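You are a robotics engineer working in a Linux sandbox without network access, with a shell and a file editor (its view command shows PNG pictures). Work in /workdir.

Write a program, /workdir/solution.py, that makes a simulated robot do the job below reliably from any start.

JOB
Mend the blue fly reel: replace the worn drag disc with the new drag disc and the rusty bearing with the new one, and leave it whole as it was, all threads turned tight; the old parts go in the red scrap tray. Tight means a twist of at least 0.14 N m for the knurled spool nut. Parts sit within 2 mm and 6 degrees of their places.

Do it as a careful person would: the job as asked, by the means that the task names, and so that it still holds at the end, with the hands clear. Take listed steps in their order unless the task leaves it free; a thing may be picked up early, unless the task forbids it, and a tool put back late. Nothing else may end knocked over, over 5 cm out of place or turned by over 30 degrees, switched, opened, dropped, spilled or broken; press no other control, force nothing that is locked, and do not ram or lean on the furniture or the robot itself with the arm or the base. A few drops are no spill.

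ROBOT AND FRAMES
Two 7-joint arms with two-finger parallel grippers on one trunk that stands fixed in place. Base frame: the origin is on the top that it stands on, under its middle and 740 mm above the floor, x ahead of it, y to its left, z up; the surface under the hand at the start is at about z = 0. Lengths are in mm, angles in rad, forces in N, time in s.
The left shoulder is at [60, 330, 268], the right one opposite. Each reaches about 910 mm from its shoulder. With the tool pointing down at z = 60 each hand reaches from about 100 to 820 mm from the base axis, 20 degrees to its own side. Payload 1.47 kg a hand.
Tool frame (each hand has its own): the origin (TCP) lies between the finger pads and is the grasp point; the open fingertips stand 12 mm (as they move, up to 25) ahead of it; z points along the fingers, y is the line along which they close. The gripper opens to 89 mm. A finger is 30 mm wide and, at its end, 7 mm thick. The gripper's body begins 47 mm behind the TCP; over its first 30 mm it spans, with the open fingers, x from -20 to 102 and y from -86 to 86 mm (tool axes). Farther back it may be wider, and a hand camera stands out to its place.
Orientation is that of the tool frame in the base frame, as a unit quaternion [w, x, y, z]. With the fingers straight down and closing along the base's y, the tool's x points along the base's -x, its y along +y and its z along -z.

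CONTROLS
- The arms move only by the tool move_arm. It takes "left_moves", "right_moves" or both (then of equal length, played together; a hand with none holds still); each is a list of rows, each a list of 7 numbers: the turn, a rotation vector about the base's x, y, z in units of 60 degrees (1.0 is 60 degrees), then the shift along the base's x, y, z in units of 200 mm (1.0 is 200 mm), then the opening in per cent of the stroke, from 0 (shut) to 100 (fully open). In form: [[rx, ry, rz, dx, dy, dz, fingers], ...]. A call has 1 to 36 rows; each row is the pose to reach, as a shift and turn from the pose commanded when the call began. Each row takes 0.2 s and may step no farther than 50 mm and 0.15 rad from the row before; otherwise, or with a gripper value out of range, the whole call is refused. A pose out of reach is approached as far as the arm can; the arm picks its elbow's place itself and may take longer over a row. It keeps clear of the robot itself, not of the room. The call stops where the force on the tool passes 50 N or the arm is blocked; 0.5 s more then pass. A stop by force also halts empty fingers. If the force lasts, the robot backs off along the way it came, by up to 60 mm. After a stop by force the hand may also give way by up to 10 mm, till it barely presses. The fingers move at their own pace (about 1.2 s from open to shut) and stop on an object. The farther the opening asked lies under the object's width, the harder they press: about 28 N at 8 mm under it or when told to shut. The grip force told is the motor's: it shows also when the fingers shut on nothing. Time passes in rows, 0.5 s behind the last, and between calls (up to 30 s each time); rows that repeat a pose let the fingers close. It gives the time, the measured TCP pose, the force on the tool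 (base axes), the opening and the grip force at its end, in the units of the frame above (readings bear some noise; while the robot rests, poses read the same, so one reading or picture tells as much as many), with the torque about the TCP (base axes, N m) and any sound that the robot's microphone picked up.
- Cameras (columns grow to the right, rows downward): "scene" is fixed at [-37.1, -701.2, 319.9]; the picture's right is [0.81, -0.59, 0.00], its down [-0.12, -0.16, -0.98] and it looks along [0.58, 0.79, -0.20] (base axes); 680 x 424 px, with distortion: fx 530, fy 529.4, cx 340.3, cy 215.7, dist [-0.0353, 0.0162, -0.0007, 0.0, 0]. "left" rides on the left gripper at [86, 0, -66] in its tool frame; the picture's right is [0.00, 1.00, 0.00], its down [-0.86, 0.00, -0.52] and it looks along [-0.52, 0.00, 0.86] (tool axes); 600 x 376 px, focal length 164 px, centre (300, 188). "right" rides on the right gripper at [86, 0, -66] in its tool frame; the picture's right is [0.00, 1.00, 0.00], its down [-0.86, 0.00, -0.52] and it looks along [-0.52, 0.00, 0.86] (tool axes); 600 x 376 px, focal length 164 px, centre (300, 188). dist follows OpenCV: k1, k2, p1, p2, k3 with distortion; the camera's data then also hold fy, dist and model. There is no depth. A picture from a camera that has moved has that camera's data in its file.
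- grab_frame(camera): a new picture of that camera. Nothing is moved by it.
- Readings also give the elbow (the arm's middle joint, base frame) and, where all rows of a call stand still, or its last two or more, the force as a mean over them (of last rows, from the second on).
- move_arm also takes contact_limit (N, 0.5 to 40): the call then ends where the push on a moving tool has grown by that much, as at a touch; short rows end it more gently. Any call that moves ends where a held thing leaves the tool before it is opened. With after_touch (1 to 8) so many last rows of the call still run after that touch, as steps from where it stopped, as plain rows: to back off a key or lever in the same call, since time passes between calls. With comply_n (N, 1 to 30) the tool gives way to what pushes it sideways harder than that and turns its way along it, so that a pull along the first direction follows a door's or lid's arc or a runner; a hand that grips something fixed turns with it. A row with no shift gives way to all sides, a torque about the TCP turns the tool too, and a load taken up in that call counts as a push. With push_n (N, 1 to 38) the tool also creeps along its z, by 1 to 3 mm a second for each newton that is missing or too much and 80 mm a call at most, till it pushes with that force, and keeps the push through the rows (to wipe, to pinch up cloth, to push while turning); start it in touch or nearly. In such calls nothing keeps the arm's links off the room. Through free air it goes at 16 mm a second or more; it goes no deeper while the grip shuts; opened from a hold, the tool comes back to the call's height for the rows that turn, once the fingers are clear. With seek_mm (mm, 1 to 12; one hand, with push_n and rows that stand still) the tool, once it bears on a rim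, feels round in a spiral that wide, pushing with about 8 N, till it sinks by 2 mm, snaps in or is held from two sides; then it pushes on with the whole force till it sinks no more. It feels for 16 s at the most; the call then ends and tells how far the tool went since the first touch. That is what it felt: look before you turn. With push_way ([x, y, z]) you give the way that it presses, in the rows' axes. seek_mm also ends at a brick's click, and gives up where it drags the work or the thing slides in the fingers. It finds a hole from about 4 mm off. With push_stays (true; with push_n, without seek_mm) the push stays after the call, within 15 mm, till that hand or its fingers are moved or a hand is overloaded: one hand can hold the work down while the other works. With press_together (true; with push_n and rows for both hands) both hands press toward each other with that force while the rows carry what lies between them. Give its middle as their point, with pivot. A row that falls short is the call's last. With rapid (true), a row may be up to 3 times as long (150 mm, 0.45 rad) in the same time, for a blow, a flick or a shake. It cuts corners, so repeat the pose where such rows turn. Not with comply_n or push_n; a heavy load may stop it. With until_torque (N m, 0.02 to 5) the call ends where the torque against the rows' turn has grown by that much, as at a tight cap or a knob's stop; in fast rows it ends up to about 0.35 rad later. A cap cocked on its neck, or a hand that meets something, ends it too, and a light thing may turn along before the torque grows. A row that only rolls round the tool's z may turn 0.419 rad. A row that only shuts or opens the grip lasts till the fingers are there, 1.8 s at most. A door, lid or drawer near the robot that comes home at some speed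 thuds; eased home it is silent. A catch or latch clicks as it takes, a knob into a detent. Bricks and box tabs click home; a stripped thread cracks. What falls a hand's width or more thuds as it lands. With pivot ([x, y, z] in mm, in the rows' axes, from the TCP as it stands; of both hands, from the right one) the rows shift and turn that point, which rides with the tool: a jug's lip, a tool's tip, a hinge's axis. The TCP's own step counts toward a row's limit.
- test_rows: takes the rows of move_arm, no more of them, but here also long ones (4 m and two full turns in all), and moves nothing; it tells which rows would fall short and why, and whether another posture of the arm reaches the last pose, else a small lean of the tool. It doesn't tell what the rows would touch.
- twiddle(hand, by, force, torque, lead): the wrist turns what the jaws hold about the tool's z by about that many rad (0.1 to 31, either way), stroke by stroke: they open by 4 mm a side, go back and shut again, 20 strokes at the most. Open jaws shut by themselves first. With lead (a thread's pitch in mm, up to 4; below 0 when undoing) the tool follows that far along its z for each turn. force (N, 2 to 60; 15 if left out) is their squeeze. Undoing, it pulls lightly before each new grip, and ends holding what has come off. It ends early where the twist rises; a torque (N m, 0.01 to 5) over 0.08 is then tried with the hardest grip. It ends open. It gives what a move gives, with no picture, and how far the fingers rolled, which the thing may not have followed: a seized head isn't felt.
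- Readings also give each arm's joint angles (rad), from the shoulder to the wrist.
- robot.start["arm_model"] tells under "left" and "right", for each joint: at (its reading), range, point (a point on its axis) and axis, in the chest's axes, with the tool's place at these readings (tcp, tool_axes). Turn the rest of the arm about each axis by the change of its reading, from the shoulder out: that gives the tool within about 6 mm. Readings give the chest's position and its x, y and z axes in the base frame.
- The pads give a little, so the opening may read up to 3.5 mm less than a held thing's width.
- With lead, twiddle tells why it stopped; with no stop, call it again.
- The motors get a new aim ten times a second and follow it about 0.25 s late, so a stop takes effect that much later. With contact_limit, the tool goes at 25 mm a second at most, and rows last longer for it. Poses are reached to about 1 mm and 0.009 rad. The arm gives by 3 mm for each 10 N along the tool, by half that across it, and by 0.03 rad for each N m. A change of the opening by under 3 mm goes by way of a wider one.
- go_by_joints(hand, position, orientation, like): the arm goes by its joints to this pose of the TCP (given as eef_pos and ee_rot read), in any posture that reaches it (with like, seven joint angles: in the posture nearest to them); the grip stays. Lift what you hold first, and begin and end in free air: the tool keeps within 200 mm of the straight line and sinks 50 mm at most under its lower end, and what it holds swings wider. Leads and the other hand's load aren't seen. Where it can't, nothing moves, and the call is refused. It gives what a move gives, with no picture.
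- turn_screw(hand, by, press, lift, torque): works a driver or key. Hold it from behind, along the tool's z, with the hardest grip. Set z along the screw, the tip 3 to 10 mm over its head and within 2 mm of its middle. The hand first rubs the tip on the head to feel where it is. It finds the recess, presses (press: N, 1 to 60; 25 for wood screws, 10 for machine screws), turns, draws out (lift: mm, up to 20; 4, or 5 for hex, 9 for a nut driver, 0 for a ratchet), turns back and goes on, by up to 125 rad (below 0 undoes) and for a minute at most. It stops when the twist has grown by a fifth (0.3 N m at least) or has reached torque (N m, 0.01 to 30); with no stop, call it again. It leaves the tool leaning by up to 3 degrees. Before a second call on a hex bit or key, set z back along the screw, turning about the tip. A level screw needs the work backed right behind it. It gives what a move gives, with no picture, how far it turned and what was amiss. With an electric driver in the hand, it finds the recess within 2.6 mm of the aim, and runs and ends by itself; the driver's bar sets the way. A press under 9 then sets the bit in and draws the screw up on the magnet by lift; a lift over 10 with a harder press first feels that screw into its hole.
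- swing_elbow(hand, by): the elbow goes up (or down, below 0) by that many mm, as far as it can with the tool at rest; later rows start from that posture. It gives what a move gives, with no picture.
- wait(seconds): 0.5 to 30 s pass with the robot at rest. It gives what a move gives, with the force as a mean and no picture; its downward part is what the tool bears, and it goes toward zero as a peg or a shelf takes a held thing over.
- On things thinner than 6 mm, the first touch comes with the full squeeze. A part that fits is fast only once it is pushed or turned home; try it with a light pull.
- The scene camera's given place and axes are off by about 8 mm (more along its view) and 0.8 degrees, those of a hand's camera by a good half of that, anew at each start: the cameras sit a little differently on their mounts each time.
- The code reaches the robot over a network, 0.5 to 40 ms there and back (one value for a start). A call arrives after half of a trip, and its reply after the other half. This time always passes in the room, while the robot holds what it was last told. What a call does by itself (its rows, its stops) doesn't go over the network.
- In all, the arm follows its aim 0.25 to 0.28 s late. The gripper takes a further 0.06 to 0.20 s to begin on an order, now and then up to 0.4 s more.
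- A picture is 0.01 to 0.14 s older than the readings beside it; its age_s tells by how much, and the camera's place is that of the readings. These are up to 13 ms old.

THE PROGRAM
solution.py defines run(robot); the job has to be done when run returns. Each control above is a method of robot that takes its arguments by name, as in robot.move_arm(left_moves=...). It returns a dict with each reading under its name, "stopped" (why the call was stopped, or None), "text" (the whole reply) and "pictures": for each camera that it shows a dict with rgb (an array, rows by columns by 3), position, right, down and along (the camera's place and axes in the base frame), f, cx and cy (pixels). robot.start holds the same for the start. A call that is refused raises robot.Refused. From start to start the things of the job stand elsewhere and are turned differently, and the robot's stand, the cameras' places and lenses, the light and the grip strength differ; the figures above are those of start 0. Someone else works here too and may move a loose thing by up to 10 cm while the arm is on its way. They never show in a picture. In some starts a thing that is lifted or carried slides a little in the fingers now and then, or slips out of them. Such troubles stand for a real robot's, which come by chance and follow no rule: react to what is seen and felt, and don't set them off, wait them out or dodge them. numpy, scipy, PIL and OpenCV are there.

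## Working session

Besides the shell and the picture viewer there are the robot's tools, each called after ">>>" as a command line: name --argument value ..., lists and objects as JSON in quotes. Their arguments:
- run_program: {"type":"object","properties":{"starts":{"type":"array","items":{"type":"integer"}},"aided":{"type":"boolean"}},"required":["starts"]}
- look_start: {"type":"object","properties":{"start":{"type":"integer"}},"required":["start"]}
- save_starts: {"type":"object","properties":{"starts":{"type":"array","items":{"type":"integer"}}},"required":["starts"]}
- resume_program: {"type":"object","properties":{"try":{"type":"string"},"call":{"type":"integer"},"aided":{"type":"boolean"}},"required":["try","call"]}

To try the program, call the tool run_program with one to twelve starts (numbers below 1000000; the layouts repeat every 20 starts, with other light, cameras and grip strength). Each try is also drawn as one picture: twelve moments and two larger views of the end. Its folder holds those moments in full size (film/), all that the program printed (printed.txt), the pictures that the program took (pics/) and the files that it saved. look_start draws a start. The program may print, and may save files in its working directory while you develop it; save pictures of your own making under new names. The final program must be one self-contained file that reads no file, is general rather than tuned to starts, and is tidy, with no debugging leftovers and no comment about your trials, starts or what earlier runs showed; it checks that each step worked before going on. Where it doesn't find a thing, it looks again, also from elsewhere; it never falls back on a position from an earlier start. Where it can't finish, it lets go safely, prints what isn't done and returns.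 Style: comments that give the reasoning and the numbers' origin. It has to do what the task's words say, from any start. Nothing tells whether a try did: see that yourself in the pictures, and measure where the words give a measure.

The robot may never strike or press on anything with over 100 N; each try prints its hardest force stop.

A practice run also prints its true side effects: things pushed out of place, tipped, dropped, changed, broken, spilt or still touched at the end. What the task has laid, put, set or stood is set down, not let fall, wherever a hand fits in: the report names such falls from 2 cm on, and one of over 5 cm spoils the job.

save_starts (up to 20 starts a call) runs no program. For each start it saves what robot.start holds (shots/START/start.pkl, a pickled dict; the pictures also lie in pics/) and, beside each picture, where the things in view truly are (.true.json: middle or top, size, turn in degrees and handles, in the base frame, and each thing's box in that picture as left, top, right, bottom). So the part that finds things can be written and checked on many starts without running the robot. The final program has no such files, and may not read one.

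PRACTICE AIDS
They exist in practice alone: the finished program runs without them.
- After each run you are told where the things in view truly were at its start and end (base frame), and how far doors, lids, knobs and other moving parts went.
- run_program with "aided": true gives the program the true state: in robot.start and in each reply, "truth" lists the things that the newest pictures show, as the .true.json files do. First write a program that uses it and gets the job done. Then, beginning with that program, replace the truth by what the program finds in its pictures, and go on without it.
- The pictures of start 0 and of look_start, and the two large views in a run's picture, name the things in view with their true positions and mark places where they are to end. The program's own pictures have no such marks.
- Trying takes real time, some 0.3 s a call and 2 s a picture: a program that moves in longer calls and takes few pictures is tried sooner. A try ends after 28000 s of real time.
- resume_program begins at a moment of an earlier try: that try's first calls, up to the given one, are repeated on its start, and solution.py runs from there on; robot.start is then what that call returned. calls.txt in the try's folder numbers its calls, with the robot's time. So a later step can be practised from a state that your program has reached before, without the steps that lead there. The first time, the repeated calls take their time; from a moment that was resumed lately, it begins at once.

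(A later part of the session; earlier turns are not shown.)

>>> run_program --starts '[72,73,74,75,76,77,80,81,84,85,88,90]' --aided true

```text
start 72: the program ran to its end; ended at 631 s after 318 calls; force stops 0; side effects: none; picture: runs/022_start72/film.png
truly, at the start (base frame, mm): new drag disc middle [199.0, -222.0, 5.0], turned -25.0 degrees; new bearing middle [347.0, -189.0, 4.0], turned 65.0 degrees; reel spool middle [248.0, -50.0, 52.0], turned -90.0 degrees; knurled spool nut middle [248.0, -50.0, 72.0], turned -90.0 degrees; red scrap tray top [348.0, 250.0, 4.0], turned -93.0 degrees; reel leaflet middle [554.0, -131.0, 133.0], turned -91.0 degrees; scrap tray middle [348.0, 250.0, 11.0], turned -93.0 degrees
truly, at the end (base frame, mm): new drag disc middle [199.0, -222.0, 5.0], turned -25.0 degrees; clutch plate middle [248.0, -50.0, 40.0], turned -74.0 degrees; new bearing middle [347.0, -189.0, 4.0], turned 65.0 degrees; reel spool middle [250.0, 112.0, 24.0], turned -90.0 degrees; knurled spool nut middle [150.0, 81.0, 6.0], turned -46.0 degrees; worn drag disc middle [248.0, -50.0, 30.0], turned -89.0 degrees; rusty bearing middle [235.0, -15.0, 29.0], turned 142.0 degrees; red scrap tray top [348.0, 250.0, 4.0], turned -93.0 degrees
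Trying again: the rusty bearing has left the fingers.
Trying again: the fingers did not close on the rusty bearing.
Trying again: the fingers did not close on the rusty bearing.
Trying again: the fingers did not close on the rusty bearing.
Trying again: the fingers met something on their way down.
Trying again: the fingers met something on their way down.
Trying again: the fingers met something on their way down.
Stopped: no attempt with the rusty bearing worked. Not done: scrap the rusty bearing, take off the clutch plate, scrap the worn drag disc, fit the new drag disc, fit the clutch plate, fit the new bearing, fit the spool, tighten the spool nut, turn back the spool.

start 73: the program ran to its end; ended at 2608 s after 1504 calls; force stops 0; side effects: none; picture: runs/022_start73/film.png
truly, at the start (base frame, mm): new drag disc middle [212.0, -322.0, 5.0], turned 73.0 degrees; new bearing middle [165.0, -64.0, 4.0], turned -71.0 degrees; reel spool middle [248.0, -150.0, 52.0], turned -90.0 degrees; knurled spool nut middle [248.0, -150.0, 72.0], turned -90.0 degrees; red scrap tray top [348.0, 150.0, 4.0], turned -93.0 degrees; reel leaflet middle [513.0, -190.0, 133.0], turned -80.0 degrees; reel oil bottle middle [578.0, -670.0, 48.0], turned -90.0 degrees; scrap tray middle [348.0, 150.0, 11.0], turned -93.0 degrees; reel cleaner bottle middle [598.0, -760.0, 70.0], turned -90.0 degrees
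truly, at the end (base frame, mm): reel spool middle [248.0, -150.0, 52.0], turned -91.0 degrees; knurled spool nut middle [248.0, -150.0, 72.0], turned -59.0 degrees; worn drag disc middle [350.0, 135.0, 9.0], turned -157.0 degrees; rusty bearing middle [343.0, 188.0, 8.0], turned -166.0 degrees; red scrap tray top [350.0, 155.0, 4.0], turned -94.0 degrees; reel leaflet middle [513.0, -190.0, 133.0], turned -80.0 degrees
Trying again: the spool has left the fingers.
Trying again: the rusty bearing has left the fingers.
Trying again: the clutch plate has left the fingers.
Trying again: the fingers met something on their way down.
Trying again: the fingers did not close on the clutch plate.
Trying again: the worn drag disc has left the fingers.
Trying again: the new drag disc has left the fingers.
Trying again: the clutch plate has left the fingers.
Trying again: the new bearing has left the fingers.
Trying again: the spool has left the fingers.
Trying again: the spool nut has left the fingers.
The reel is mended and the old parts are in the tray.

start 74: the program ran to its end; ended at 787 s after 407 calls; force stops 0; side effects: none; picture: runs/022_start74/film.png
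truly, at the start (base frame, mm): new drag disc middle [224.0, -193.0, 5.0], turned -60.0 degrees; new bearing middle [315.0, -126.0, 4.0], turned 175.0 degrees; reel spool middle [248.0, 0.0, 52.0], turned -90.0 degrees; knurled spool nut middle [248.0, 0.0, 72.0], turned -90.0 degrees; red scrap tray top [348.0, 300.0, 4.0], turned -93.0 degrees; reel leaflet middle [526.0, -29.0, 133.0], turned -96.0 degrees; scrap tray middle [348.0, 300.0, 11.0], turned -93.0 degrees
truly, at the end (base frame, mm): new drag disc middle [224.0, -193.0, 5.0], turned -60.0 degrees; clutch plate middle [248.0, 0.0, 40.0], turned -96.0 degrees; new bearing middle [315.0, -126.0, 4.0], turned 175.0 degrees; reel spool middle [273.0, 168.0, 24.0], turned -103.0 degrees; knurled spool nut middle [261.0, -130.0, 6.0], turned -90.0 degrees; worn drag disc middle [248.0, 0.0, 30.0], turned -91.0 degrees; rusty bearing middle [269.0, 28.0, 29.0], turned -78.0 degrees; red scrap tray top [348.0, 300.0, 4.0], turned -93.0 degrees
Trying again: the spool has left the fingers.
Trying again: the rusty bearing has left the fingers.
Trying again: the fingers did not close on the rusty bearing.
Trying again: the fingers did not close on the rusty bearing.
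Trying again: the fingers did not close on the rusty bearing.
Trying again: the fingers did not close on the rusty bearing.
Trying again: the fingers met something on their way down.
Trying again: the fingers met something on their way down.
Stopped: no attempt with the rusty bearing worked. Not done: scrap the rusty bearing, take off the clutch plate, scrap the worn drag disc, fit the new drag disc, fit the clutch plate, fit the new bearing, fit the spool, tighten the spool nut, turn back the spool.

start 75: the program ran to its end; ended at 681 s after 1774 calls; force stops 0; side effects: none; picture: runs/022_start75/film.png
truly, at the start (base frame, mm): new drag disc middle [420.0, -309.0, 5.0], turned -50.0 degrees; new bearing middle [450.0, -232.0, 4.0], turned 90.0 degrees; reel spool middle [298.0, -100.0, 52.0], turned -90.0 degrees; knurled spool nut middle [298.0, -100.0, 72.0], turned -90.0 degrees; red scrap tray top [398.0, 200.0, 4.0], turned -93.0 degrees; reel leaflet middle [596.0, -151.0, 133.0], turned -88.0 degrees; scrap tray middle [398.0, 200.0, 11.0], turned -93.0 degrees
truly, at the end (base frame, mm): new drag disc middle [420.0, -309.0, 5.0], turned -50.0 degrees; clutch plate middle [376.0, 61.0, 6.0], turned -97.0 degrees; new bearing middle [450.0, -232.0, 4.0], turned 90.0 degrees; reel spool middle [161.0, -70.0, 24.0], turned -90.0 degrees; knurled spool nut middle [300.0, 39.0, 6.0], turned 0.0 degrees; worn drag disc middle [217.0, 53.0, 5.0], turned 161.0 degrees; rusty bearing middle [401.0, 233.0, 8.0], turned -1.0 degrees; red scrap tray top [398.0, 200.0, 4.0], turned -93.0 degrees; scrap tray middle [398.0, 200.0, 11.0], turned -93.0 degrees
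Trying again: the clutch plate has left the fingers.
Trying again: the worn drag disc has left the fingers.
Trying again: the fingers met something on their way down.
Trying again: the left hand was held up on its way.
Trying again: the left hand cannot get to [419. 298.].
Trying again: the left hand cannot get to [419. 298.].
Trying again: the left hand cannot get to [419. 298.].
Trying again: the left hand cannot get to [419. 298.].
Stopped: no attempt with the worn drag disc worked. Not done: scrap the worn drag disc, fit the new drag disc, fit the clutch plate, fit the new bearing, fit the spool, tighten the spool nut, turn back the spool.
The hand could not be cleared: the left hand cannot get to [419. 298.].

start 76: the program ran to its end; ended at 1224 s after 959 calls; force stops 0; side effects: service bearing worn is still touched; picture: runs/022_start76/film.png
truly, at the start (base frame, mm): new drag disc middle [259.0, -218.0, 5.0], turned 1.0 degrees; new bearing middle [447.0, -222.0, 4.0], turned 113.0 degrees; reel spool middle [298.0, -50.0, 52.0], turned -90.0 degrees; knurled spool nut middle [298.0, -50.0, 72.0], turned -90.0 degrees; red scrap tray top [398.0, 250.0, 4.0], turned -93.0 degrees; reel leaflet middle [606.0, -21.0, 133.0], turned -88.0 degrees; scrap tray middle [398.0, 250.0, 11.0], turned -93.0 degrees
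truly, at the end (base frame, mm): new drag disc middle [259.0, -218.0, 5.0], turned 1.0 degrees; clutch plate middle [298.0, -50.0, 40.0], turned -129.0 degrees; new bearing middle [447.0, -222.0, 4.0], turned 113.0 degrees; reel spool middle [144.0, -84.0, 24.0], turned 88.0 degrees; knurled spool nut middle [317.0, 88.0, 6.0], turned -18.0 degrees; worn drag disc middle [298.0, -50.0, 30.0], turned -91.0 degrees; rusty bearing middle [436.0, -97.0, 11.0], turned 149.0 degrees; red scrap tray top [398.0, 250.0, 4.0], turned -93.0 degrees; reel leaflet middle [606.0, -21.0, 133.0], turned -88.0 degrees; scrap tray middle [398.0, 250.0, 11.0], turned -93.0 degrees
Trying again: the spool nut has left the fingers.
Trying again: the right hand was held up on its way.
Trying again: the spool has left the fingers.
Trying again: the left hand was held up on its way.
Trying again: the left hand was held up on its way.
Trying again: the fingers did not close on the spool.
Trying again: the rusty bearing has left the fingers.
Trying again: the fingers did not close on the rusty bearing.
Trying again: the rusty bearing met something on its way down.
Stopped: there is no place to lay the rusty bearing down. Not done: scrap the rusty bearing, take off the clutch plate, scrap the worn drag disc, fit the new drag disc, fit the clutch plate, fit the new bearing, fit the spool, tighten the spool nut, turn back the spool.
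The hand could not be cleared: there is no place to lay the rusty bearing down.

start 77: the program ran to its end; ended at 651 s after 307 calls; force stops 1, the hardest at 50 N; side effects: none; picture: runs/022_start77/film.png
truly, at the start (base frame, mm): new drag disc middle [197.0, -275.0, 5.0], turned 155.0 degrees; new bearing middle [304.0, -104.0, 4.0], turned -131.0 degrees; reel spool middle [298.0, 50.0, 52.0], turned -90.0 degrees; knurled spool nut middle [298.0, 50.0, 72.0], turned -90.0 degrees; red scrap tray top [398.0, 350.0, 4.0], turned -93.0 degrees; reel leaflet middle [570.0, 16.0, 133.0], turned -80.0 degrees; scrap tray middle [398.0, 350.0, 11.0], turned -93.0 degrees
truly, at the end (base frame, mm): new drag disc middle [197.0, -275.0, 5.0], turned 155.0 degrees; clutch plate middle [225.0, -99.0, 6.0], turned -179.0 degrees; new bearing middle [304.0, -104.0, 4.0], turned -131.0 degrees; reel spool middle [160.0, 60.0, 24.0], turned -90.0 degrees; knurled spool nut middle [300.0, 190.0, 6.0], turned -15.0 degrees; worn drag disc middle [358.0, 257.0, 5.0], turned 161.0 degrees; rusty bearing middle [399.0, 317.0, 8.0], turned -77.0 degrees; red scrap tray top [398.0, 350.0, 4.0], turned -93.0 degrees; scrap tray middle [398.0, 350.0, 11.0], turned -93.0 degrees; reel leaflet middle [570.0, 16.0, 133.0], turned -80.0 degrees
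Trying again: the clutch plate has left the fingers.
Trying again: the worn drag disc has left the fingers.
Trying again: the worn drag disc met something on its way down.
Stopped: there is no place to lay the worn drag disc down. Not done: scrap the worn drag disc, fit the new drag disc, fit the clutch plate, fit the new bearing, fit the spool, tighten the spool nut, turn back the spool.
The hand could not be cleared: the worn drag disc has left the fingers.

start 80: the program ran to its end; ended at 1772 s after 924 calls; force stops 0; side effects: none; picture: runs/022_start80/film.png
truly, at the start (base frame, mm): new drag disc middle [364.0, -241.0, 5.0], turned -158.0 degrees; new bearing middle [354.0, 125.0, 4.0], turned -43.0 degrees; reel spool middle [348.0, 0.0, 52.0], turned -90.0 degrees; knurled spool nut middle [348.0, 0.0, 72.0], turned -90.0 degrees; red scrap tray top [448.0, 300.0, 4.0], turned -93.0 degrees; reel leaflet middle [598.0, -26.0, 133.0], turned -80.0 degrees; scrap tray middle [448.0, 300.0, 11.0], turned -93.0 degrees
truly, at the end (base frame, mm): reel spool middle [348.0, 0.0, 52.0], turned -90.0 degrees; knurled spool nut middle [348.0, 0.0, 72.0], turned -24.0 degrees; worn drag disc middle [444.0, 284.0, 9.0], turned -82.0 degrees; rusty bearing middle [451.0, 334.0, 8.0], turned -75.0 degrees; red scrap tray top [448.0, 300.0, 4.0], turned -93.0 degrees
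Trying again: the new drag disc has left the fingers.
Trying again: the clutch plate has left the fingers.
Trying again: the new bearing has left the fingers.
Trying again: the spool has left the fingers.
Trying again: the fingers met something on their way down.
Trying again: the fingers met something on their way down.
Trying again: the spool nut has left the fingers.
The reel is mended and the old parts are in the tray.

start 81: the program ran to its end; ended at 1874 s after 1033 calls; force stops 0; side effects: none; picture: runs/022_start81/film.png
truly, at the start (base frame, mm): new drag disc middle [225.0, -166.0, 5.0], turned -175.0 degrees; new bearing middle [218.0, -255.0, 4.0], turned -37.0 degrees; reel spool middle [248.0, 0.0, 52.0], turned -90.0 degrees; knurled spool nut middle [248.0, 0.0, 72.0], turned -90.0 degrees; red scrap tray top [348.0, 300.0, 4.0], turned -93.0 degrees; reel leaflet middle [499.0, -112.0, 133.0], turned -80.0 degrees; scrap tray middle [348.0, 300.0, 11.0], turned -93.0 degrees
truly, at the end (base frame, mm): new drag disc middle [248.0, 0.0, 30.0], turned -180.0 degrees; clutch plate middle [248.0, 0.0, 40.0], turned 146.0 degrees; new bearing middle [248.0, 0.0, 49.0], turned -29.0 degrees; reel spool middle [248.0, 0.0, 52.0], turned -89.0 degrees; knurled spool nut middle [248.0, 0.0, 72.0], turned -120.0 degrees; worn drag disc middle [350.0, 284.0, 9.0], turned -45.0 degrees; rusty bearing middle [354.0, 335.0, 8.0], turned -73.0 degrees; red scrap tray top [349.0, 303.0, 4.0], turned -93.0 degrees
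Trying again: the new drag disc has left the fingers.
Trying again: the clutch plate has left the fingers.
Trying again: the new bearing has left the fingers.
Trying again: the spool has left the fingers.
Trying again: the spool nut has left the fingers.
The reel is mended and the old parts are in the tray.

start 84: the program ran to its end; ended at 2225 s after 1303 calls; force stops 0; side effects: none; picture: runs/022_start84/film.png
truly, at the start (base frame, mm): new drag disc middle [309.0, -347.0, 5.0], turned 78.0 degrees; new bearing middle [229.0, -182.0, 4.0], turned 145.0 degrees; reel spool middle [298.0, 0.0, 52.0], turned -90.0 degrees; knurled spool nut middle [298.0, 0.0, 72.0], turned -90.0 degrees; red scrap tray top [398.0, 300.0, 4.0], turned -93.0 degrees; reel leaflet middle [551.0, -153.0, 133.0], turned -90.0 degrees; scrap tray middle [398.0, 300.0, 11.0], turned -93.0 degrees
truly, at the end (base frame, mm): reel spool middle [298.0, 0.0, 52.0], turned -89.0 degrees; knurled spool nut middle [298.0, 0.0, 72.0], turned 101.0 degrees; worn drag disc middle [400.0, 282.0, 9.0], turned -75.0 degrees; rusty bearing middle [403.0, 335.0, 8.0], turned -75.0 degrees; red scrap tray top [398.0, 300.0, 4.0], turned -93.0 degrees
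Trying again: the clutch plate has left the fingers.
Trying again: the new bearing has left the fingers.
Trying again: the spool has left the fingers.
Trying again: the fingers did not close on the spool.
Trying again: the spool nut has left the fingers.
The reel is mended and the old parts are in the tray.

start 85: the program ran to its end; ended at 1000 s after 509 calls; force stops 0; side effects: none; picture: runs/022_start85/film.png
truly, at the start (base frame, mm): new drag disc middle [158.0, -33.0, 5.0], turned -132.0 degrees; new bearing middle [283.0, -166.0, 4.0], turned 69.0 degrees; reel spool middle [298.0, 0.0, 52.0], turned -90.0 degrees; knurled spool nut middle [298.0, 0.0, 72.0], turned -90.0 degrees; red scrap tray top [398.0, 300.0, 4.0], turned -93.0 degrees; scrap tray middle [398.0, 300.0, 11.0], turned -93.0 degrees; reel leaflet middle [524.0, -162.0, 133.0], turned -97.0 degrees
truly, at the end (base frame, mm): new drag disc middle [158.0, -33.0, 5.0], turned -132.0 degrees; clutch plate middle [378.0, 149.0, 15.0], turned -125.0 degrees; new bearing middle [283.0, -166.0, 4.0], turned 69.0 degrees; reel spool middle [160.0, 70.0, 24.0], turned -90.0 degrees; knurled spool nut middle [297.0, 140.0, 6.0], turned -16.0 degrees; worn drag disc middle [376.0, 149.0, 5.0], turned -23.0 degrees; rusty bearing middle [401.0, 332.0, 8.0], turned -75.0 degrees; red scrap tray top [399.0, 301.0, 4.0], turned -93.0 degrees
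Trying again: the clutch plate has left the fingers.
Trying again: the fingers met something on their way down.
Trying again: the fingers met something on their way down.
Trying again: the fingers did not close on the clutch plate.
Trying again: the fingers met something on their way down.
Trying again: the fingers did not close on the clutch plate.
Trying again: the fingers did not close on the clutch plate.
Stopped: no attempt with the clutch plate worked. Not done: take off the clutch plate, scrap the worn drag disc, fit the new drag disc, fit the clutch plate, fit the new bearing, fit the spool, tighten the spool nut, turn back the spool.

start 88: the program ran to its end; ended at 1186 s after 591 calls; force stops 0; side effects: none; picture: runs/022_start88/film.png
truly, at the start (base frame, mm): new drag disc middle [322.0, -434.0, 5.0], turned -130.0 degrees; new bearing middle [317.0, -343.0, 4.0], turned 56.0 degrees; reel spool middle [248.0, -100.0, 52.0], turned -90.0 degrees; knurled spool nut middle [248.0, -100.0, 72.0], turned -90.0 degrees; red scrap tray top [348.0, 200.0, 4.0], turned -93.0 degrees; reel leaflet middle [510.0, -114.0, 133.0], turned -90.0 degrees; reel oil bottle middle [578.0, -620.0, 48.0], turned -90.0 degrees; reel cleaner bottle middle [598.0, -710.0, 70.0], turned -90.0 degrees; scrap tray middle [348.0, 200.0, 11.0], turned -93.0 degrees
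truly, at the end (base frame, mm): new drag disc middle [248.0, -100.0, 30.0], turned -179.0 degrees; clutch plate middle [248.0, -100.0, 40.0], turned -82.0 degrees; reel spool middle [251.0, 59.0, 24.0], turned -90.0 degrees; knurled spool nut middle [310.0, -240.0, 6.0], turned -151.0 degrees; worn drag disc middle [347.0, 183.0, 9.0], turned -15.0 degrees; rusty bearing middle [351.0, 234.0, 8.0], turned 0.0 degrees; red scrap tray top [348.0, 200.0, 4.0], turned -93.0 degrees
Trying again: the clutch plate has left the fingers.
Trying again: the new bearing has left the fingers.
Trying again: the fingers met something on their way down.
Trying again: the fingers did not close on the new bearing.
Trying again: the fingers did not close on the new bearing.
Trying again: the fingers did not close on the new bearing.
Trying again: the fingers did not close on the new bearing.
Trying again: the fingers did not close on the new bearing.
Stopped: no attempt with the new bearing worked. Not done: fit the new bearing, fit the spool, tighten the spool nut, turn back the spool.

start 90: the program ran to its end; ended at 821 s after 453 calls; force stops 0; side effects: service disc worn is still touched; picture: runs/022_start90/film.png
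truly, at the start (base frame, mm): new drag disc middle [300.0, -187.0, 5.0], turned 27.0 degrees; new bearing middle [206.0, -178.0, 4.0], turned -122.0 degrees; reel spool middle [198.0, -50.0, 52.0], turned -90.0 degrees; knurled spool nut middle [198.0, -50.0, 72.0], turned -90.0 degrees; red scrap tray top [298.0, 250.0, 4.0], turned -93.0 degrees; reel leaflet middle [498.0, -160.0, 133.0], turned -93.0 degrees; scrap tray middle [298.0, 250.0, 11.0], turned -93.0 degrees
truly, at the end (base frame, mm): new drag disc middle [300.0, -187.0, 5.0], turned 27.0 degrees; clutch plate middle [413.0, 170.0, 6.0], turned -123.0 degrees; new bearing middle [206.0, -178.0, 4.0], turned -122.0 degrees; reel spool middle [220.0, 110.0, 24.0], turned -90.0 degrees; knurled spool nut middle [320.0, 90.0, 6.0], turned 0.0 degrees; worn drag disc middle [384.0, 99.0, 86.0], turned -135.0 degrees; rusty bearing middle [297.0, 217.0, 8.0], turned 1.0 degrees; red scrap tray top [298.0, 250.0, 4.0], turned -93.0 degrees; scrap tray middle [298.0, 250.0, 11.0], turned -93.0 degrees; reel leaflet middle [498.0, -160.0, 133.0], turned -93.0 degrees
Trying again: the clutch plate has left the fingers.
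Trying again: the worn drag disc has left the fingers.
Trying again: the worn drag disc met something on its way down.
Stopped: there is no place to lay the worn drag disc down. Not done: scrap the worn drag disc, fit the new drag disc, fit the clutch plate, fit the new bearing, fit the spool, tighten the spool nut, turn back the spool.
The hand could not be cleared: there is no place to lay the worn drag disc down.
```

```bash
cd /workdir; cat > dev/rl <<'E'
#!/bin/sh
# compact rescue log
for r in "$@"; do echo "== $r"; grep -E "DROP|LIE|GRIP|!! salvage|!! lay|!! pick" /workdir/runs/$(echo $r | sed 's/\./_start/')/log.txt | sed -E 's/^\[([0-9]+) [0-9]+\]/\1/; s/\.0\b//g; s/ cpu.*//; s/LIE .* case/ L/; s/ at \[[^]]*\]//; s/Setback//; s/, /,/g; s/merit/m/; s/the fingers //' | cut -c1-125; done
E
chmod +x dev/rl; dev/rl 022.72 022.85 022.88
```

```text
== 022.72
101 DROP rusty bearing at d=35 ('-> d=32',[232,-22,35],[23,46],'tilt',140)
128  L 0 n6 m 0.50 [232.4,-21.6,33.9] tilt 39 dir 123 TRUE [232,-22,35] t140 err 1.2
128 GRIPS left rusty bearing
132 GRIP #0 m 70 (best 70) [236,-27.1,64.9] h-57 rel 7 lean 10 -> -28 w22 clear 1.4
138 !! salvage ('did not close on the rusty bearing')
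166  L 1 n6 m 0.50 [235.3,-19.2,33.7] tilt 38 dir 101 TRUE [235,-20,35] t142 err 1.5
166 GRIPS left rusty bearing
169 GRIP #0 m 56 (best 56) [236.6,-25.9,67.4] h101 rel 164 lean -20 -> 18 w22 clear 1.8
175 !! salvage ('did not close on the rusty bearing')
204  L 2 n6 m 0.42 [233.3,-17.4,31.7] tilt 26 dir 126 TRUE [233,-18,33] t155 err 1.3
204 GRIPS left rusty bearing
208 GRIP #0 m -9 (best -9) [237.8,-29.2,63.8] h-69 rel -5 lean 10 -> -16 w22 clear 0.3
213 !! salvage ('did not close on the rusty bearing')
241  L 3 n6 m 0.36 [234.8,-13.5,27.4] tilt 2 dir 113 TRUE [235,-15,29] t180 err 2.1
241 GRIPS left rusty bearing
244 GRIP #0 m 20 (best 20) [225.2,-6.3,49.8] h-37 rel 27 lean 0 -> -2 w22 clear -0.9
246 !! salvage ('met something on their way down')
274  L 4 n6 m 0.38 [234.9,-13.6,27.5] tilt 5 dir -169 TRUE [235,-15,29] t180 err 1.9
274 GRIPS left rusty bearing
278 GRIP #0 m 5 (best 5) [235.8,1.4,49.9] h-94 rel -32 lean 0 -> 0 w22 clear -0.7
280 !! salvage ('met something on their way down')
308  L 5 n6 m 0.37 [234.8,-13.7,27.4] tilt 5 dir 177 TRUE [235,-15,29] t180 err 1.9
308 GRIPS left rusty bearing
312 GRIP #0 m -2 (best -2) [235.2,-4.7,49.8] h87 rel 150 lean 0 -> 0 w22 clear -1.2
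314 !! salvage ('met something on their way down')
== 022.85
124 DROP clutch plate at d=1 ('-> d=1',[298,0,40],[34,45],'tilt',0)
124 !! lay_aside ('the clutch plate has left the fingers')
147  L 0 n5 m 0.61 [297.6,-0.8,35.5] tilt 179 dir 152 TRUE [298,0,40] t0 err 8.7
147 GRIPS left clutch plate
150 GRIP #0 m 133 (best 133) [290.4,-5.3,48.9] h32 rel 88 lean 66 -> -44 w47 clear 1.1
153 !! salvage ('met something on their way down')
178  L 1 n5 m 0.61 [297.5,-0.6,35.6] tilt 179 dir 153 TRUE [298,0,40] t0 err 8.6
181 GRIPS left clutch plate
186 GRIP #0 m 133 (best 133) [307.8,5.9,50.7] h-147 rel -95 lean 66 -> -44 w47 clear 1.3
189 !! salvage ('met something on their way down')
214  L 2 n5 m 0.61 [297.5,-0.7,35.6] tilt 179 dir 145 TRUE [298,0,40] t0 err 8.7
214 GRIPS left clutch plate
218 GRIP #0 m 132 (best 132) [293.7,-2.4,54.4] h-155 rel -100 lean -40 -> 66 w47 clear 1.5
225 !! salvage ('did not close on the clutch plate')
248  L 3 n5 m 0.61 [297.6,-1,35.9] tilt 179 dir -177 TRUE [298,0,40] t0 err 8.3
248 GRIPS left clutch plate
251 GRIP #0 m 133 (best 133) [293.7,-8.5,49.4] h63 rel 118 lean 66 -> -44 w47 clear 1.1
254 !! salvage ('met something on their way down')
279  L 4 n5 m 0.61 [297.7,-1,35.6] tilt 179 dir 150 TRUE [298,0,40] t0 err 8.7
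279 GRIPS left clutch plate
283 GRIP #0 m 131 (best 131) [295.6,-4.6,54.4] h-120 rel -65 lean -40 -> 66 w47 clear 1.3
327  L 5 n6 m 0.68 [298,107.7,11.2] tilt 169 dir 85 TRUE [298,109,7] t173 err 0.5
355  L 6 n6 m 0.68 [297.7,107.8,10.7] tilt 168 dir 81 TRUE [298,109,7] t173 err 0.5
355 GRIPS left clutch plate
360 GRIP #0 m 147 (best 147) [302.6,119,25.7] h-114 rel -73 lean 66 -> -44 w47 clear 2.9
401  L 7 n6 m 0.85 [364.7,150.3,10.3] tilt 0 dir 129 TRUE [365,151,15] t0 err 0.9
401 GRIPS left clutch plate
405 GRIP #0 m 188 (best 188) [364.7,150.3,27.8] h-51 rel -21 lean 0 -> 0 w47 clear 5.4
416 !! salvage ('did not close on the clutch plate')
443  L 8 n6 m 0.81 [377.1,152.8,10.1] tilt 1 dir -36 TRUE [377,154,15] t0 err 1.4
443 GRIPS left clutch plate
447 GRIP #0 m 188 (best 188) [379.8,151.7,27.5] h-21 rel 8 lean 0 -> 0 w47 clear 5.2
496  L 9 n6 m 0.83 [377.1,148.9,10] tilt 1 dir -9 TRUE [377,150,15] t0 err 1.4
496 GRIPS left clutch plate
499 GRIP #0 m 188 (best 188) [380.1,149.2,27.4] h6 rel 35 lean 0 -> 0 w47 clear 5.1
506 !! salvage ('did not close on the clutch plate')
== 022.88
198 DROP clutch plate at d=14 ('-> d=30',[220,-108,43],[28,58],'tilt',157)
224  L 0 n6 m 0.58 [221.6,-107.5,45.7] tilt 157 dir -164 TRUE [220,-108,43] t157 err 1.1
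224 GRIPS left clutch plate
227 GRIP #0 m 96 (best 96) [217.7,-108.6,65.2] h16 rel 87 lean 60 -> -44 w47 clear 0.8
275  L 1 n6 m 0.92 [149.1,-77.3,1.3] tilt 0 dir 158 TRUE [149,-77,6] t0 err 0.6
331 DROP new bearing at d=52 ('-> d=307',[197,-403,4],[0,7],'tilt',0)
359  L 2 n5 m 0.22 [191.9,-122.6,26.2] tilt 111 dir -0 TRUE [197,-403,4] t0 err 281.3
387  L 3 n6 m 0.19 [202.4,-121.1,29] tilt 108 dir 19 TRUE [197,-403,4] t0 err 283.2
391  L 4 n1 m 0.94 [447.5,-330.9,31.4] tilt 93 dir 61 TRUE [197,-403,4] t0 err 262.2
417  L 5 n4 m 0.22 [458.5,-328.9,17.5] tilt 75 dir 89 TRUE [197,-403,4] t0 err 272.2
425  L 6 n1 m 0.78 [404.6,19.7,34] tilt 52 dir -5 TRUE [197,-403,4] t0 err 471.9
442  L 7 n3 m 0.36 [420.9,25.4,0.5] tilt 116 dir -180 TRUE [197,-403,4] t0 err 483.3
442 GRIPS left new bearing
446 GRIP #0 m -532 (best -532) [396.6,25.2,22.8] h-180 rel -137 lean -20 -> 66 w22 clear -5.9
449 !! salvage ('met something on their way down')
467  L 8 n3 m 0.37 [406.1,22.7,36] tilt 109 dir 179 TRUE [197,-403,4] t0 err 475.3
467 GRIPS left new bearing
472 GRIP #0 m 168 (best 168) [391.1,22.9,49.6] h-181 rel -138 lean -30 -> 66 w22 clear 5
479 !! salvage ('did not close on the new bearing')
498  L 9 n3 m 0.35 [406.6,-52.5,36.3] tilt 60 dir 2 TRUE [197,-403,4] t0 err 409.8
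509  L 10 n2 m 0.45 [407.3,-69.8,26.4] tilt 66 dir -0 TRUE [197,-403,4] t0 err 394.8
509 GRIPS left new bearing
512 GRIP #0 m 160 (best 160) [392.5,-69.8,41.4] h-180 rel -130 lean -20 -> 66 w22 clear 5
520 !! salvage ('did not close on the new bearing')
533  L 11 n2 m 0.45 [408.1,-67.7,25.3] tilt 68 dir 0 TRUE [197,-403,4] t0 err 396.9
533 GRIPS left new bearing
536 GRIP #0 m 136 (best 136) [393.2,-67.7,40.4] h-180 rel -130 lean -20 -> 66 w22 clear 5
542 !! salvage ('did not close on the new bearing')
555  L 12 n2 m 0.45 [408.1,-69.3,25.2] tilt 68 dir -1 TRUE [197,-403,4] t0 err 395.5
555 GRIPS left new bearing
558 GRIP #0 m 104 (best 104) [392.2,-69,43.1] h-181 rel -131 lean -20 -> 66 w22 clear 5
564 !! salvage ('did not close on the new bearing')
577  L 13 n2 m 0.44 [403.3,-70.5,34.7] tilt 50 dir -4 TRUE [197,-403,4] t0 err 392.6
577 GRIPS left new bearing
580 GRIP #0 m 150 (best 150) [382,-69,41.8] h-4 rel 47 lean 40 -> 66 w22 clear 5
587 !! salvage ('did not close on the new bearing')
```

```bash
cd /workdir; sed -i 's/"DROP|LIE|GRIP|/"DROP|LIE|GRIP #|/' dev/rl; dev/rl 022.75 022.76 022.77 022.90 | grep -v "cannot get to"
```

```text
== 022.75
120 DROP clutch plate at d=29 ('-> d=25',[286,-79,48],[30,67],'tilt',25)
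120 !! lay_aside ('the clutch plate has left the fingers')
149  L 0 n6 m 0.51 [285.4,-77.7,43.4] tilt 24 dir -61 TRUE [286,-79,48] t25 err 0.8
153 GRIP #0 m 158 (best 158) [295.6,-96.3,65.4] h-61 rel 0 lean -20 -> 4 w19 clear 2.6
187  L 1 n5 m 0.89 [376.1,60.6,1.1] tilt 0 dir -96 TRUE [376,61,6] t0 err 0.8
203 DROP worn drag disc at d=34 ('-> d=25',[287,-78,50],[17,83],'tilt',90)
231  L 2 n6 m 0.37 [286.6,-78,48.6] tilt 90 dir 122 TRUE [287,-78,50] t90 err 1.5
234 GRIP #0 m 139 (best 139) [291.5,-74.6,83.2] h32 rel 92 lean 0 -> 0 w9 clear 3.5
237 !! salvage ('met something on their way down')
265  L 3 n6 m 0.36 [286.5,-77.9,49.3] tilt 90 dir 121 TRUE [287,-78,50] t90 err 1
269 GRIP #0 m 143 (best 143) [285.3,-75.8,66.7] h-59 rel 2 lean 50 -> -40 w50 clear 0.7
279 !! salvage ('the left hand was held up on its way')
== 022.76
61 DROP spool nut at d=40 ('-> d=144',[359,81,6],[0,12],'tilt',180)
61 !! lay_aside ('the spool nut has left the fingers')
89  L 0 n6 m 0.86 [359.3,81.6,5.2] tilt 180 dir -76 TRUE [359,81,6] t180 err 1.2
117  L 1 n6 m 0.84 [359.6,81.7,5.1] tilt 180 dir 120 TRUE [359,81,6] t180 err 1.4
121 !! salvage ('the right hand was held up on its way')
229  L 2 n4 m 0.83 [359.9,81.9,5.4] tilt 180 dir -4 TRUE [359,81,6] t180 err 1.5
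257 GRIP #3 m 103 (best 103) [345.5,86.7,25.1] h-19 rel -74 lean 66 -> -26 w28 clear 1.3
380  L 3 n5 m 0.55 [281.6,86.4,13.8] tilt 89 dir -175 TRUE [282,86,14] t90 err 0.7
407 GRIP #3 m 171 (best 173) [273.8,85.7,32.2] h5 rel -57 lean 40 -> -44 w28 clear 3.7
448  L 4 n6 m 0.67 [317.5,88.6,5.4] tilt 0 dir -100 TRUE [317,88,6] t0 err 0.9
468 DROP spool at d=72 ('-> d=216',[95,-123,17],[-24,59],'tilt',165)
468 !! lay_aside ('the spool has left the fingers')
494  L 5 n6 m 0.14 [120.3,-113,43.3] tilt 164 dir 52 TRUE [95,-123,17] t165 err 34
498  L 6 n1 m 0.99 [101.1,-123.8,34.4] tilt 165 dir 99 TRUE [95,-123,17] t165 err 9.8
530  L 7 n4 m 0.68 [96.7,-126.1,28.9] tilt 167 dir 114 TRUE [95,-123,17] t165 err 2.5
533 GRIP #0 m 107 (best 107) [128,-134.8,52.8] h69 rel 151 lean -40 -> 66 w22 clear 24
584  L 8 n5 m 0.57 [160.9,44.1,29.9] tilt 172 dir -166 TRUE [158,44,17] t168 err 3.4
588 GRIP #0 m 101 (best 101) [179.6,17.5,56.1] h-136 rel -67 lean -40 -> 44 w22 clear 22.4
631  L 9 n6 m 0.33 [137.6,-95.1,46.2] tilt 76 dir -86 TRUE [138,-103,48] t76 err 1.9
636 GRIP #1 m 153 (best 154) [139.9,-132.3,67.5] h-86 rel -6 lean -20 -> 56 w25 clear 26.9
737  L 10 n6 m 0.79 [183.2,-118.2,14.7] tilt 0 dir 5 TRUE [183,-118,24] t0 err 0.8
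740 GRIP #0 m 171 (best 171) [192.3,-117.3,55.8] h5 rel 79 lean 0 -> 0 w25 clear 27.6
746 !! salvage ('did not close on the spool')
776  L 11 n6 m 0.80 [144.1,-83.6,15.3] tilt 1 dir -163 TRUE [144,-84,24] t0 err 1.4
804  L 12 n6 m 0.80 [144.4,-83.5,14.9] tilt 1 dir 128 TRUE [144,-84,24] t0 err 1.1
821 DROP rusty bearing at d=33 ('-> d=39',[278,-16,36],[25,47],'tilt',124)
849  L 13 n6 m 0.39 [278.4,-17,35.5] tilt 63 dir -52 TRUE [278,-16,36] t124 err 1.3
853 GRIP #0 m 55 (best 55) [289.7,-31.3,64.8] h-52 rel 6 lean 0 -> 64 w22 clear 1.2
860 !! salvage ('did not close on the rusty bearing')
888  L 14 n6 m 0.34 [275.5,5.9,23.2] tilt 89 dir -64 TRUE [275,6,23] t90 err 0.6
892 GRIP #0 m 164 (best 164) [271.7,13.9,38.4] h-64 rel -8 lean 0 -> 66 w22 clear 3.4
902 !! salvage ('the rusty bearing met something on its way down')
930 !! lay_aside GiveUp('there is no place to lay the rusty bearing down')
959 !! lay_aside GiveUp('there is no place to lay the rusty bearing down')
== 022.77
121 DROP clutch plate at d=31 ('-> d=23',[292,27,48],[31,65],'tilt',25)
121 !! lay_aside ('the clutch plate has left the fingers')
148  L 0 n6 m 0.51 [291.4,24.9,43.7] tilt 24 dir 76 TRUE [292,27,48] t25 err 0.6
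151 GRIP #0 m 166 (best 166) [294.3,36.6,61.2] h76 rel 128 lean 0 -> 24 w47 clear 1.5
193  L 1 n6 m 0.88 [224.5,-99,1.2] tilt 0 dir -74 TRUE [225,-99,6] t0 err 0.7
210 DROP worn drag disc at d=44 ('-> d=23',[280,64,48],[19,77],'tilt',123)
237  L 2 n6 m 0.47 [279.9,64.2,47.5] tilt 56 dir 169 TRUE [280,64,48] t123 err 0.5
240 GRIP #0 m 65 (best 65) [293.7,57.6,63.4] h-26 rel 24 lean 10 -> -44 w50 clear 0.7
254 !! salvage ('the worn drag disc met something on its way down')
284 !! lay_aside GiveUp('there is no place to lay the worn drag disc down')
307 !! lay_aside ('the worn drag disc has left the fingers')
== 022.90
119 DROP clutch plate at d=32 ('-> d=24',[222,-46,48],[30,67],'tilt',25)
119 !! lay_aside ('the clutch plate has left the fingers')
146  L 0 n6 m 0.48 [223.8,-44.7,44.5] tilt 25 dir -169 TRUE [222,-46,48] t25 err 1
149 GRIP #0 m 164 (best 164) [211.9,-47,62] h191 rel 129 lean 0 -> 26 w47 clear 1.4
191  L 1 n6 m 0.87 [412.6,170.1,1] tilt 0 dir -44 TRUE [413,170,6] t0 err 0.9
209 DROP worn drag disc at d=66 ('-> d=64',[231,6,36],[3,69],'tilt',61)
237  L 2 n6 m 0.46 [231.3,7.2,34.5] tilt 62 dir 46 TRUE [231,6,36] t61 err 2
242 GRIP #0 m 32 (best 32) [216.8,8.6,77.1] h-44 rel -109 lean 50 -> 0 w9 clear 0.2
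281  L 3 n4 m 0.61 [335,-77.1,24.7] tilt 85 dir 157 TRUE [335,-78,25] t86 err 1
286 GRIP #0 m 177 (best 177) [329.3,-74.7,36.5] h-23 rel -67 lean 40 -> -44 w50 clear 3.7
302 !! salvage ('the worn drag disc met something on its way down')
394 !! lay_aside GiveUp('there is no place to lay the worn drag disc down')
453 !! lay_aside GiveUp('there is no place to lay the worn drag disc down')
```

```bash
cd /workdir; cat dev/sg; dev/sg 022_start76 898 903 210; dev/sg 022_start77 249 256 210; grep -h "50 N\|force on the tool" runs/022_start77/log.txt | cut -c1-250; dev/sg 022_start90 296 303 210;  dev/sg 022_start75 235 238 210;  dev/sg 022_start75 276 281 210; grep -h "  test" runs/022_start75/log.txt | sed -n '3p;20p' | cut -c1-260; dev/sg 022_start76 118 122 230;  dev/sg 022_start76 742 747 200
```

```text
#!/bin/sh
dev/seg $1 $2 $3 400 | sed -E 's/el \[[^]]*\] j \[[^]]*\]//' | cut -c1-${4:-170}
[898 1096]   . l n8 contact=20 [271, 11.8, 112.7] h-65 F [0.1, -0.4, 0.4] g 21.4  
[900 1101]   . l n20 [390.3, -180.2, 41.6] h29 F [0.7, 0.9, 0.4] g 21.4  
[901 1104]   . l n7 [389.7, -179.9, 38.9] h29 F [0.5, 0.5, -1.1] g 21.4  
[902 1105]   . l n5 contact=4 [389.8, -179.8, 24.1] h29 F [-0.5, 1.6, 0.9] g 21.4  STOP 5: contact; the commanded pose now lies on the row's line, as far along as the tool got
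[902 1105] !! salvage Setback('the rusty bearing met something on its way down')
[902 1105] !! retrieve Setback('the rusty bearing met something on its way down')
[902 1105] !! recover Setback('the rusty bearing met something on its way down')
[902 1105] RECOVER left rusty bearing
[903 1106]   . l n2 contact=20 [390, -179.9, 35.8] h29 F [0.1, 0.1, 0] g 21.4  
[903 1106] LAY_ASIDE left
[249 536]   . l n1 [294, 57.1, 65.1] h-25 F [-2.1, -1.1, 17.1] g 56.9  
[250 538]   . l n1 [295.3, 60.4, 66.4] h-25 F [0, 7.5, 20.4] g 48.8  
[251 541]   . l n7 contact=20 [295.1, 61, 128.6] h-26 F [-0.5, 0.8, -0.6] g 48.8  
[253 545]   . l n14 [380.1, -99.9, 53.2] h-82 F [0.2, -0.8, -0.8] g 48.8  
[254 547]   . l n7 contact=4 [379.7, -99.6, 27.2] h-82 F [-1, 0.5, 0.5] g 48.8  STOP 7: contact; the commanded pose now lies on the row's line, as far along as the tool got
[254 547] !! salvage Setback('the worn drag disc met something on its way down')
[254 547] !! retrieve Setback('the worn drag disc met something on its way down')
[254 547] !! recover Setback('the worn drag disc met something on its way down')
[254 547] RECOVER left worn drag disc
[255 548]   . l n2 contact=20 [379.4, -99.7, 39.2] h-82 F [-0.4, 0.5, -0.7] g 48.8  
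[255 548] LAY_ASIDE left
[58 266]   . move_arm r right_m=9 contact=3 [300.3, 189.8, 30.3] h-150 F [0.3, -0.1, 0.2] g 26.8 el [219.0, -174.0, 464.0] j [0.6, 0.7, 0.6, -2.2] stopped in row 5 (right hand): the force on the tool changed by as much as was asked; the commanded pos
[73 291]   . move_arm r right_m=9 contact=3 [159.9, 60.0, 55.8] h90 F [0.0, 0.2, 0.3] g 24.8 el [99.0, -255.0, 554.0] j [0.7, 0.1, 0.6, -0.2] stopped in row 6 (right hand): the force on the tool changed by as much as was asked; the commanded pose now
[95 326]   . move_arm l left_mo=9 contact=3 [398.4, 317.1, 31.4] h-2 F [0.1, -0.8, 0.7] g 20.9 el [116.0, 327.0, 560.0] j [0.5, 0.0, -0.4, -0.0] stopped in row 7 (left hand): the force on the tool changed by as much as was asked; the commanded pose n
[163 420]   . move_arm l left_mo=16 contact=3 [229.8, -100.0, 27.6] h-11 F [-0.4, 0.0, 0.6] g 46.9 el [133.0, 208.0, 531.0] j [0.9, 0.3, 0.4, 2.0] stopped in row 7 (left hand): the force on the tool changed by as much as was asked; the commanded pose
[243 532]   . move_arm l left_mo=3 contact=6 [294.1, 57.0, 66.0] h-26 F [-0.7, 0.5, -0.2] g 55.9 el [77.0, 322.0, 565.0] j [1.2, -0.1, -0.3, 0.7] stopped in row 3 (left hand): the force on the tool changed by as much as was asked; the commanded pose 
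[254 547]   . move_arm l left_mo=7 contact=4 [379.7, -99.6, 27.2] h-82 F [-1.0, 0.5, 0.5] g 48.8 el [186.0, 64.0, 330.0] j [1.2, 1.2, -0.3, -0.4] stopped in row 7 (left hand): the force on the tool changed by as much as was asked; the commanded pose 
[258 552]   . move_arm l left_mo=5 contact=4 [379.7, -100.9, 23.4] h-75 F [-0.6, 0.0, 1.1] g 48.8 el [153.0, 161.0, 494.0] j [1.1, 0.5, -0.2, -0.5] stopped in row 5 (left hand): the force on the tool changed by as much as was asked; the commanded pos
[262 558]   . move_arm l left_mo=5 contact=4 [160.9, -50.4, 23.5] h-75 F [-0.7, 0.1, 0.0] g 48.8 el [81.0, 229.0, 548.0] j [1.4, 0.2, -0.1, -0.0] stopped in row 5 (left hand): the force on the tool changed by as much as was asked; the commanded pose 
[266 564]   . move_arm l left_mo=5 contact=4 [360.1, -159.8, 23.2] h-75 F [-0.4, 0.5, 0.2] g 48.8 el [159.0, 140.0, 474.0] j [1.1, 0.6, -0.1, -0.3] stopped in row 5 (left hand): the force on the tool changed by as much as was asked; the commanded pos
[270 569]   . move_arm l left_mo=5 contact=4 [289.5, -179.9, 23.3] h-75 F [0.3, 0.4, 0.7] g 48.8 el [135.0, 137.0, 485.0] j [1.2, 0.6, -0.1, -0.2] stopped in row 5 (left hand): the force on the tool changed by as much as was asked; the commanded pose
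[277 589]   . move_arm l left_mo=20 contact=4 [369.7, 220.1, 23.5] h-75 F [-0.4, 0.6, 0.5] g 47.6 el [112.0, 310.0, 559.0] j [0.9, 0.0, -0.6, -1.0] stopped in row 20 (left hand): the force on the tool changed by as much as was asked; the commanded po
[284 609]   . move_arm l left_mo=20 contact=4 [340.4, -220.3, 23.6] h-75 F [-0.1, 0.1, 0.8] g 47.6 el [158.0, 115.0, 448.0] j [1.2, 0.8, -0.1, -0.2] stopped in row 20 (left hand): the force on the tool changed by as much as was asked; the commanded p
[288 614]   . move_arm l left_mo=5 contact=4 [379.6, -99.9, 23.6] h-75 F [-1.5, 1.2, 0.1] g 47.6 el [168.0, 169.0, 498.0] j [1.0, 0.5, -0.1, -0.4] stopped in row 5 (left hand): the force on the tool changed by as much as was asked; the commanded pose
[292 620]   . move_arm l left_mo=5 contact=4 [159.9, -50.2, 23.6] h-75 F [-1.0, -0.2, 0.5] g 47.6 el [90.0, 233.0, 550.0] j [1.2, 0.2, 0.1, 0.0] stopped in row 5 (left hand): the force on the tool changed by as much as was asked; the commanded pose n
[296 626]   . move_arm l left_mo=5 contact=4 [360.6, -160.5, 23.4] h-75 F [-0.3, 0.3, 0.0] g 47.6 el [170.0, 149.0, 475.0] j [1.0, 0.6, 0.0, -0.3] stopped in row 5 (left hand): the force on the tool changed by as much as was asked; the commanded pose
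[300 631]   . move_arm l left_mo=5 contact=4 [289.9, -180.0, 23.8] h-75 F [-0.7, 0.1, 0.3] g 47.6 el [150.0, 147.0, 484.0] j [1.1, 0.6, 0.0, -0.1] stopped in row 5 (left hand): the force on the tool changed by as much as was asked; the commanded pose
[307 651]   . move_arm l left_mo=20 contact=4 [369.8, 219.9, 24.5] h-75 F [0.2, -0.7, 0.9] g 36.9 el [111.0, 309.0, 559.0] j [0.7, 0.0, -0.4, -1.0] stopped in row 20 (left hand): the force on the tool passed its limit at 50 N (the readings are from a
     test x1 meet the other arm;  no clear posture
     test x1 the arm is stretched;  no clear posture)
[299 618]   . r n20 [328.9, -74.4, 125.2] h101 F [-1.2, -1.1, -0.3] g 49.8  
[300 621]   . r n13 [349.8, -50, 125.9] h101 F [-0.8, -0.1, 0.2] g 49.8  
[301 626]   . r n20 contact=4 [349.8, -50.8, 29] h101 F [-0.3, 0.5, -0.1] g 49.8  
[302 627]   . r n1 contact=4 [350.4, -49.7, 27] h101 F [-0.9, -0.6, 0.5] g 49.8  STOP 1: contact; the commanded pose now lies on the row's line, as far along as the tool got
[302 627] !! salvage Setback('the worn drag disc met something on its way down')
[302 627] !! retrieve Setback('the worn drag disc met something on its way down')
[302 627] !! recover Setback('the worn drag disc met something on its way down')
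[302 627] RECOVER right worn drag disc
[303 630]   . r n8 contact=20 [349.4, -49.7, 100.4] h101 F [0.7, -0.5, 0.1] g 49.8  
[303 630] LAY_ASIDE right
[235 527]   . l n1 [291.7, -74.1, 118.8] h32 F [0.7, -1.1, 0.6] g 15.6  
[236 528]   . l n5 contact=6 [292.7, -74.5, 97.1] h32 F [0.1, -0.4, 0.1] g 15.6  
[237 530]   . l n3 contact=6 [292.1, -74.6, 88.4] h32 F [0.3, 0.7, 0.6] g 15.1  STOP 3: contact; the commanded pose now lies on the row's line, as far along as the tool got
[237 530] !! salvage Setback('the fingers met something on their way down')
[237 530] !! retrieve Setback('the fingers met something on their way down')
[237 530] !! recover Setback('the fingers met something on their way down')
[237 530] RECOVER left worn drag disc
[238 531]   . l n3 contact=20 [291.2, -74.9, 112.8] h32 F [-0.3, 0.2, -0.2] g 15.8  
[238 531] RETRIEVE left worn drag disc
[276 586]   . l n7 contact=20 [285.7, -75.7, 130.4] h-59 F [-1, -0.1, -0.5] g 49.5  
[278 593]   . l n20 [182.8, 112.2, 54.3] h-52 F [1, -0.5, -0.2] g 49.5  
[279 596]   . l n20 [182.8, 113.3, 54.7] h20 F [-0.4, -0.1, -0.8] g 49.5   left hand out of reach, approached as far as the arm can: row 12 (row 12: joint 6, 7 at its end (1 is at the shoulder); short by 0.0 mm
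[279 596] !! salvage Setback('the left hand was held up on its way')
[279 596] !! retrieve Setback('the left hand was held up on its way')
[279 596] !! recover Setback('the left hand was held up on its way')
[279 596] RECOVER left worn drag disc
[279 596] LAY_ASIDE left
     test x2 meet the robot's body;  another posture)
[282 596]   test left hand would fall short: row 2, 3, 4, 5, 6, 7, 8, 9, 10, 11 (row 2: joint 6, 7 at its end (1 is at the shoulder); short by 12.0 mm and 0.0 rad; another posture of the arm reaches the last pose)
[299 596]   test left hand would fall short: row 2, 3, 4, 5, 6, 7, 8, 9, 10, 11, 12, 13, 14, 15, 16 (row 2: joint 6, 7 at its end (1 is at the shoulder); short by 12.0 mm and 0.0 rad; another posture of the arm reaches the last pose)
[119 351]   . r n20 [327.4, 82.3, 113.8] h78 F [-0.4, 0.6, 0.5] g 88.6  
[120 356]   . r n20 [347.6, 93.8, 117.4] h-40 F [-0.7, 0.6, -0.2] g 88.6   right hand out of reach, approached as far as the arm can: row 19 (row 19: joint 6 at its end (1 is at the shoulder); short by 1.0 mm and 0.14 rad)
[121 357] !! salvage Setback('the right hand was held up on its way')
[121 357] !! retrieve Setback('the right hand was held up on its way')
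[121 357] !! recover Setback('the right hand was held up on its way')
[121 357] RECOVER right spool nut
[121 357] RETRIEVE right spool nut
[122 358]   . r n1 contact=20 [347.8, 93.5, 117.1] h-40 F [-0.7, -0.1, 0.1] g 88.6  
[742 888]   . l n10 contact=6 [192.4, -118.4, 69.6] h5 F [0.3, -0.2, -1.1] g 31.3  
[743 889]   . l n3 contact=6 [192, -118.4, 56.2] h5 F [0, 0.2, -0.7] g 31.3  
[744 890]   . l n1 [192.1, -116.8, 56.1] h5 F [0.9, 0, -0.5] g 31.3  
[745 891]   . l n1 [192.2, -117.1, 57.1] h5 F [-0.1, -0.1, -0.7] g 12.4  
[746 892]   . l n1 [192.2, -117.1, 57.1] h5 F [-0.4, -0.3, 0.3] g 31.3  
[746 892] !! salvage Setback('the fingers did not close on the spool')
[746 892] !! retrieve Setback('the fingers did not close on the spool')
[746 892] !! recover Setback('the fingers did not close on the spool')
[746 892] RECOVER left spool
[747 895]   . l n6 contact=20 [192.3, -116.1, 111.8] h5 F [0.3, -0.8, 0.3] g 31.3  
[747 895] RETRIEVE left spool
```

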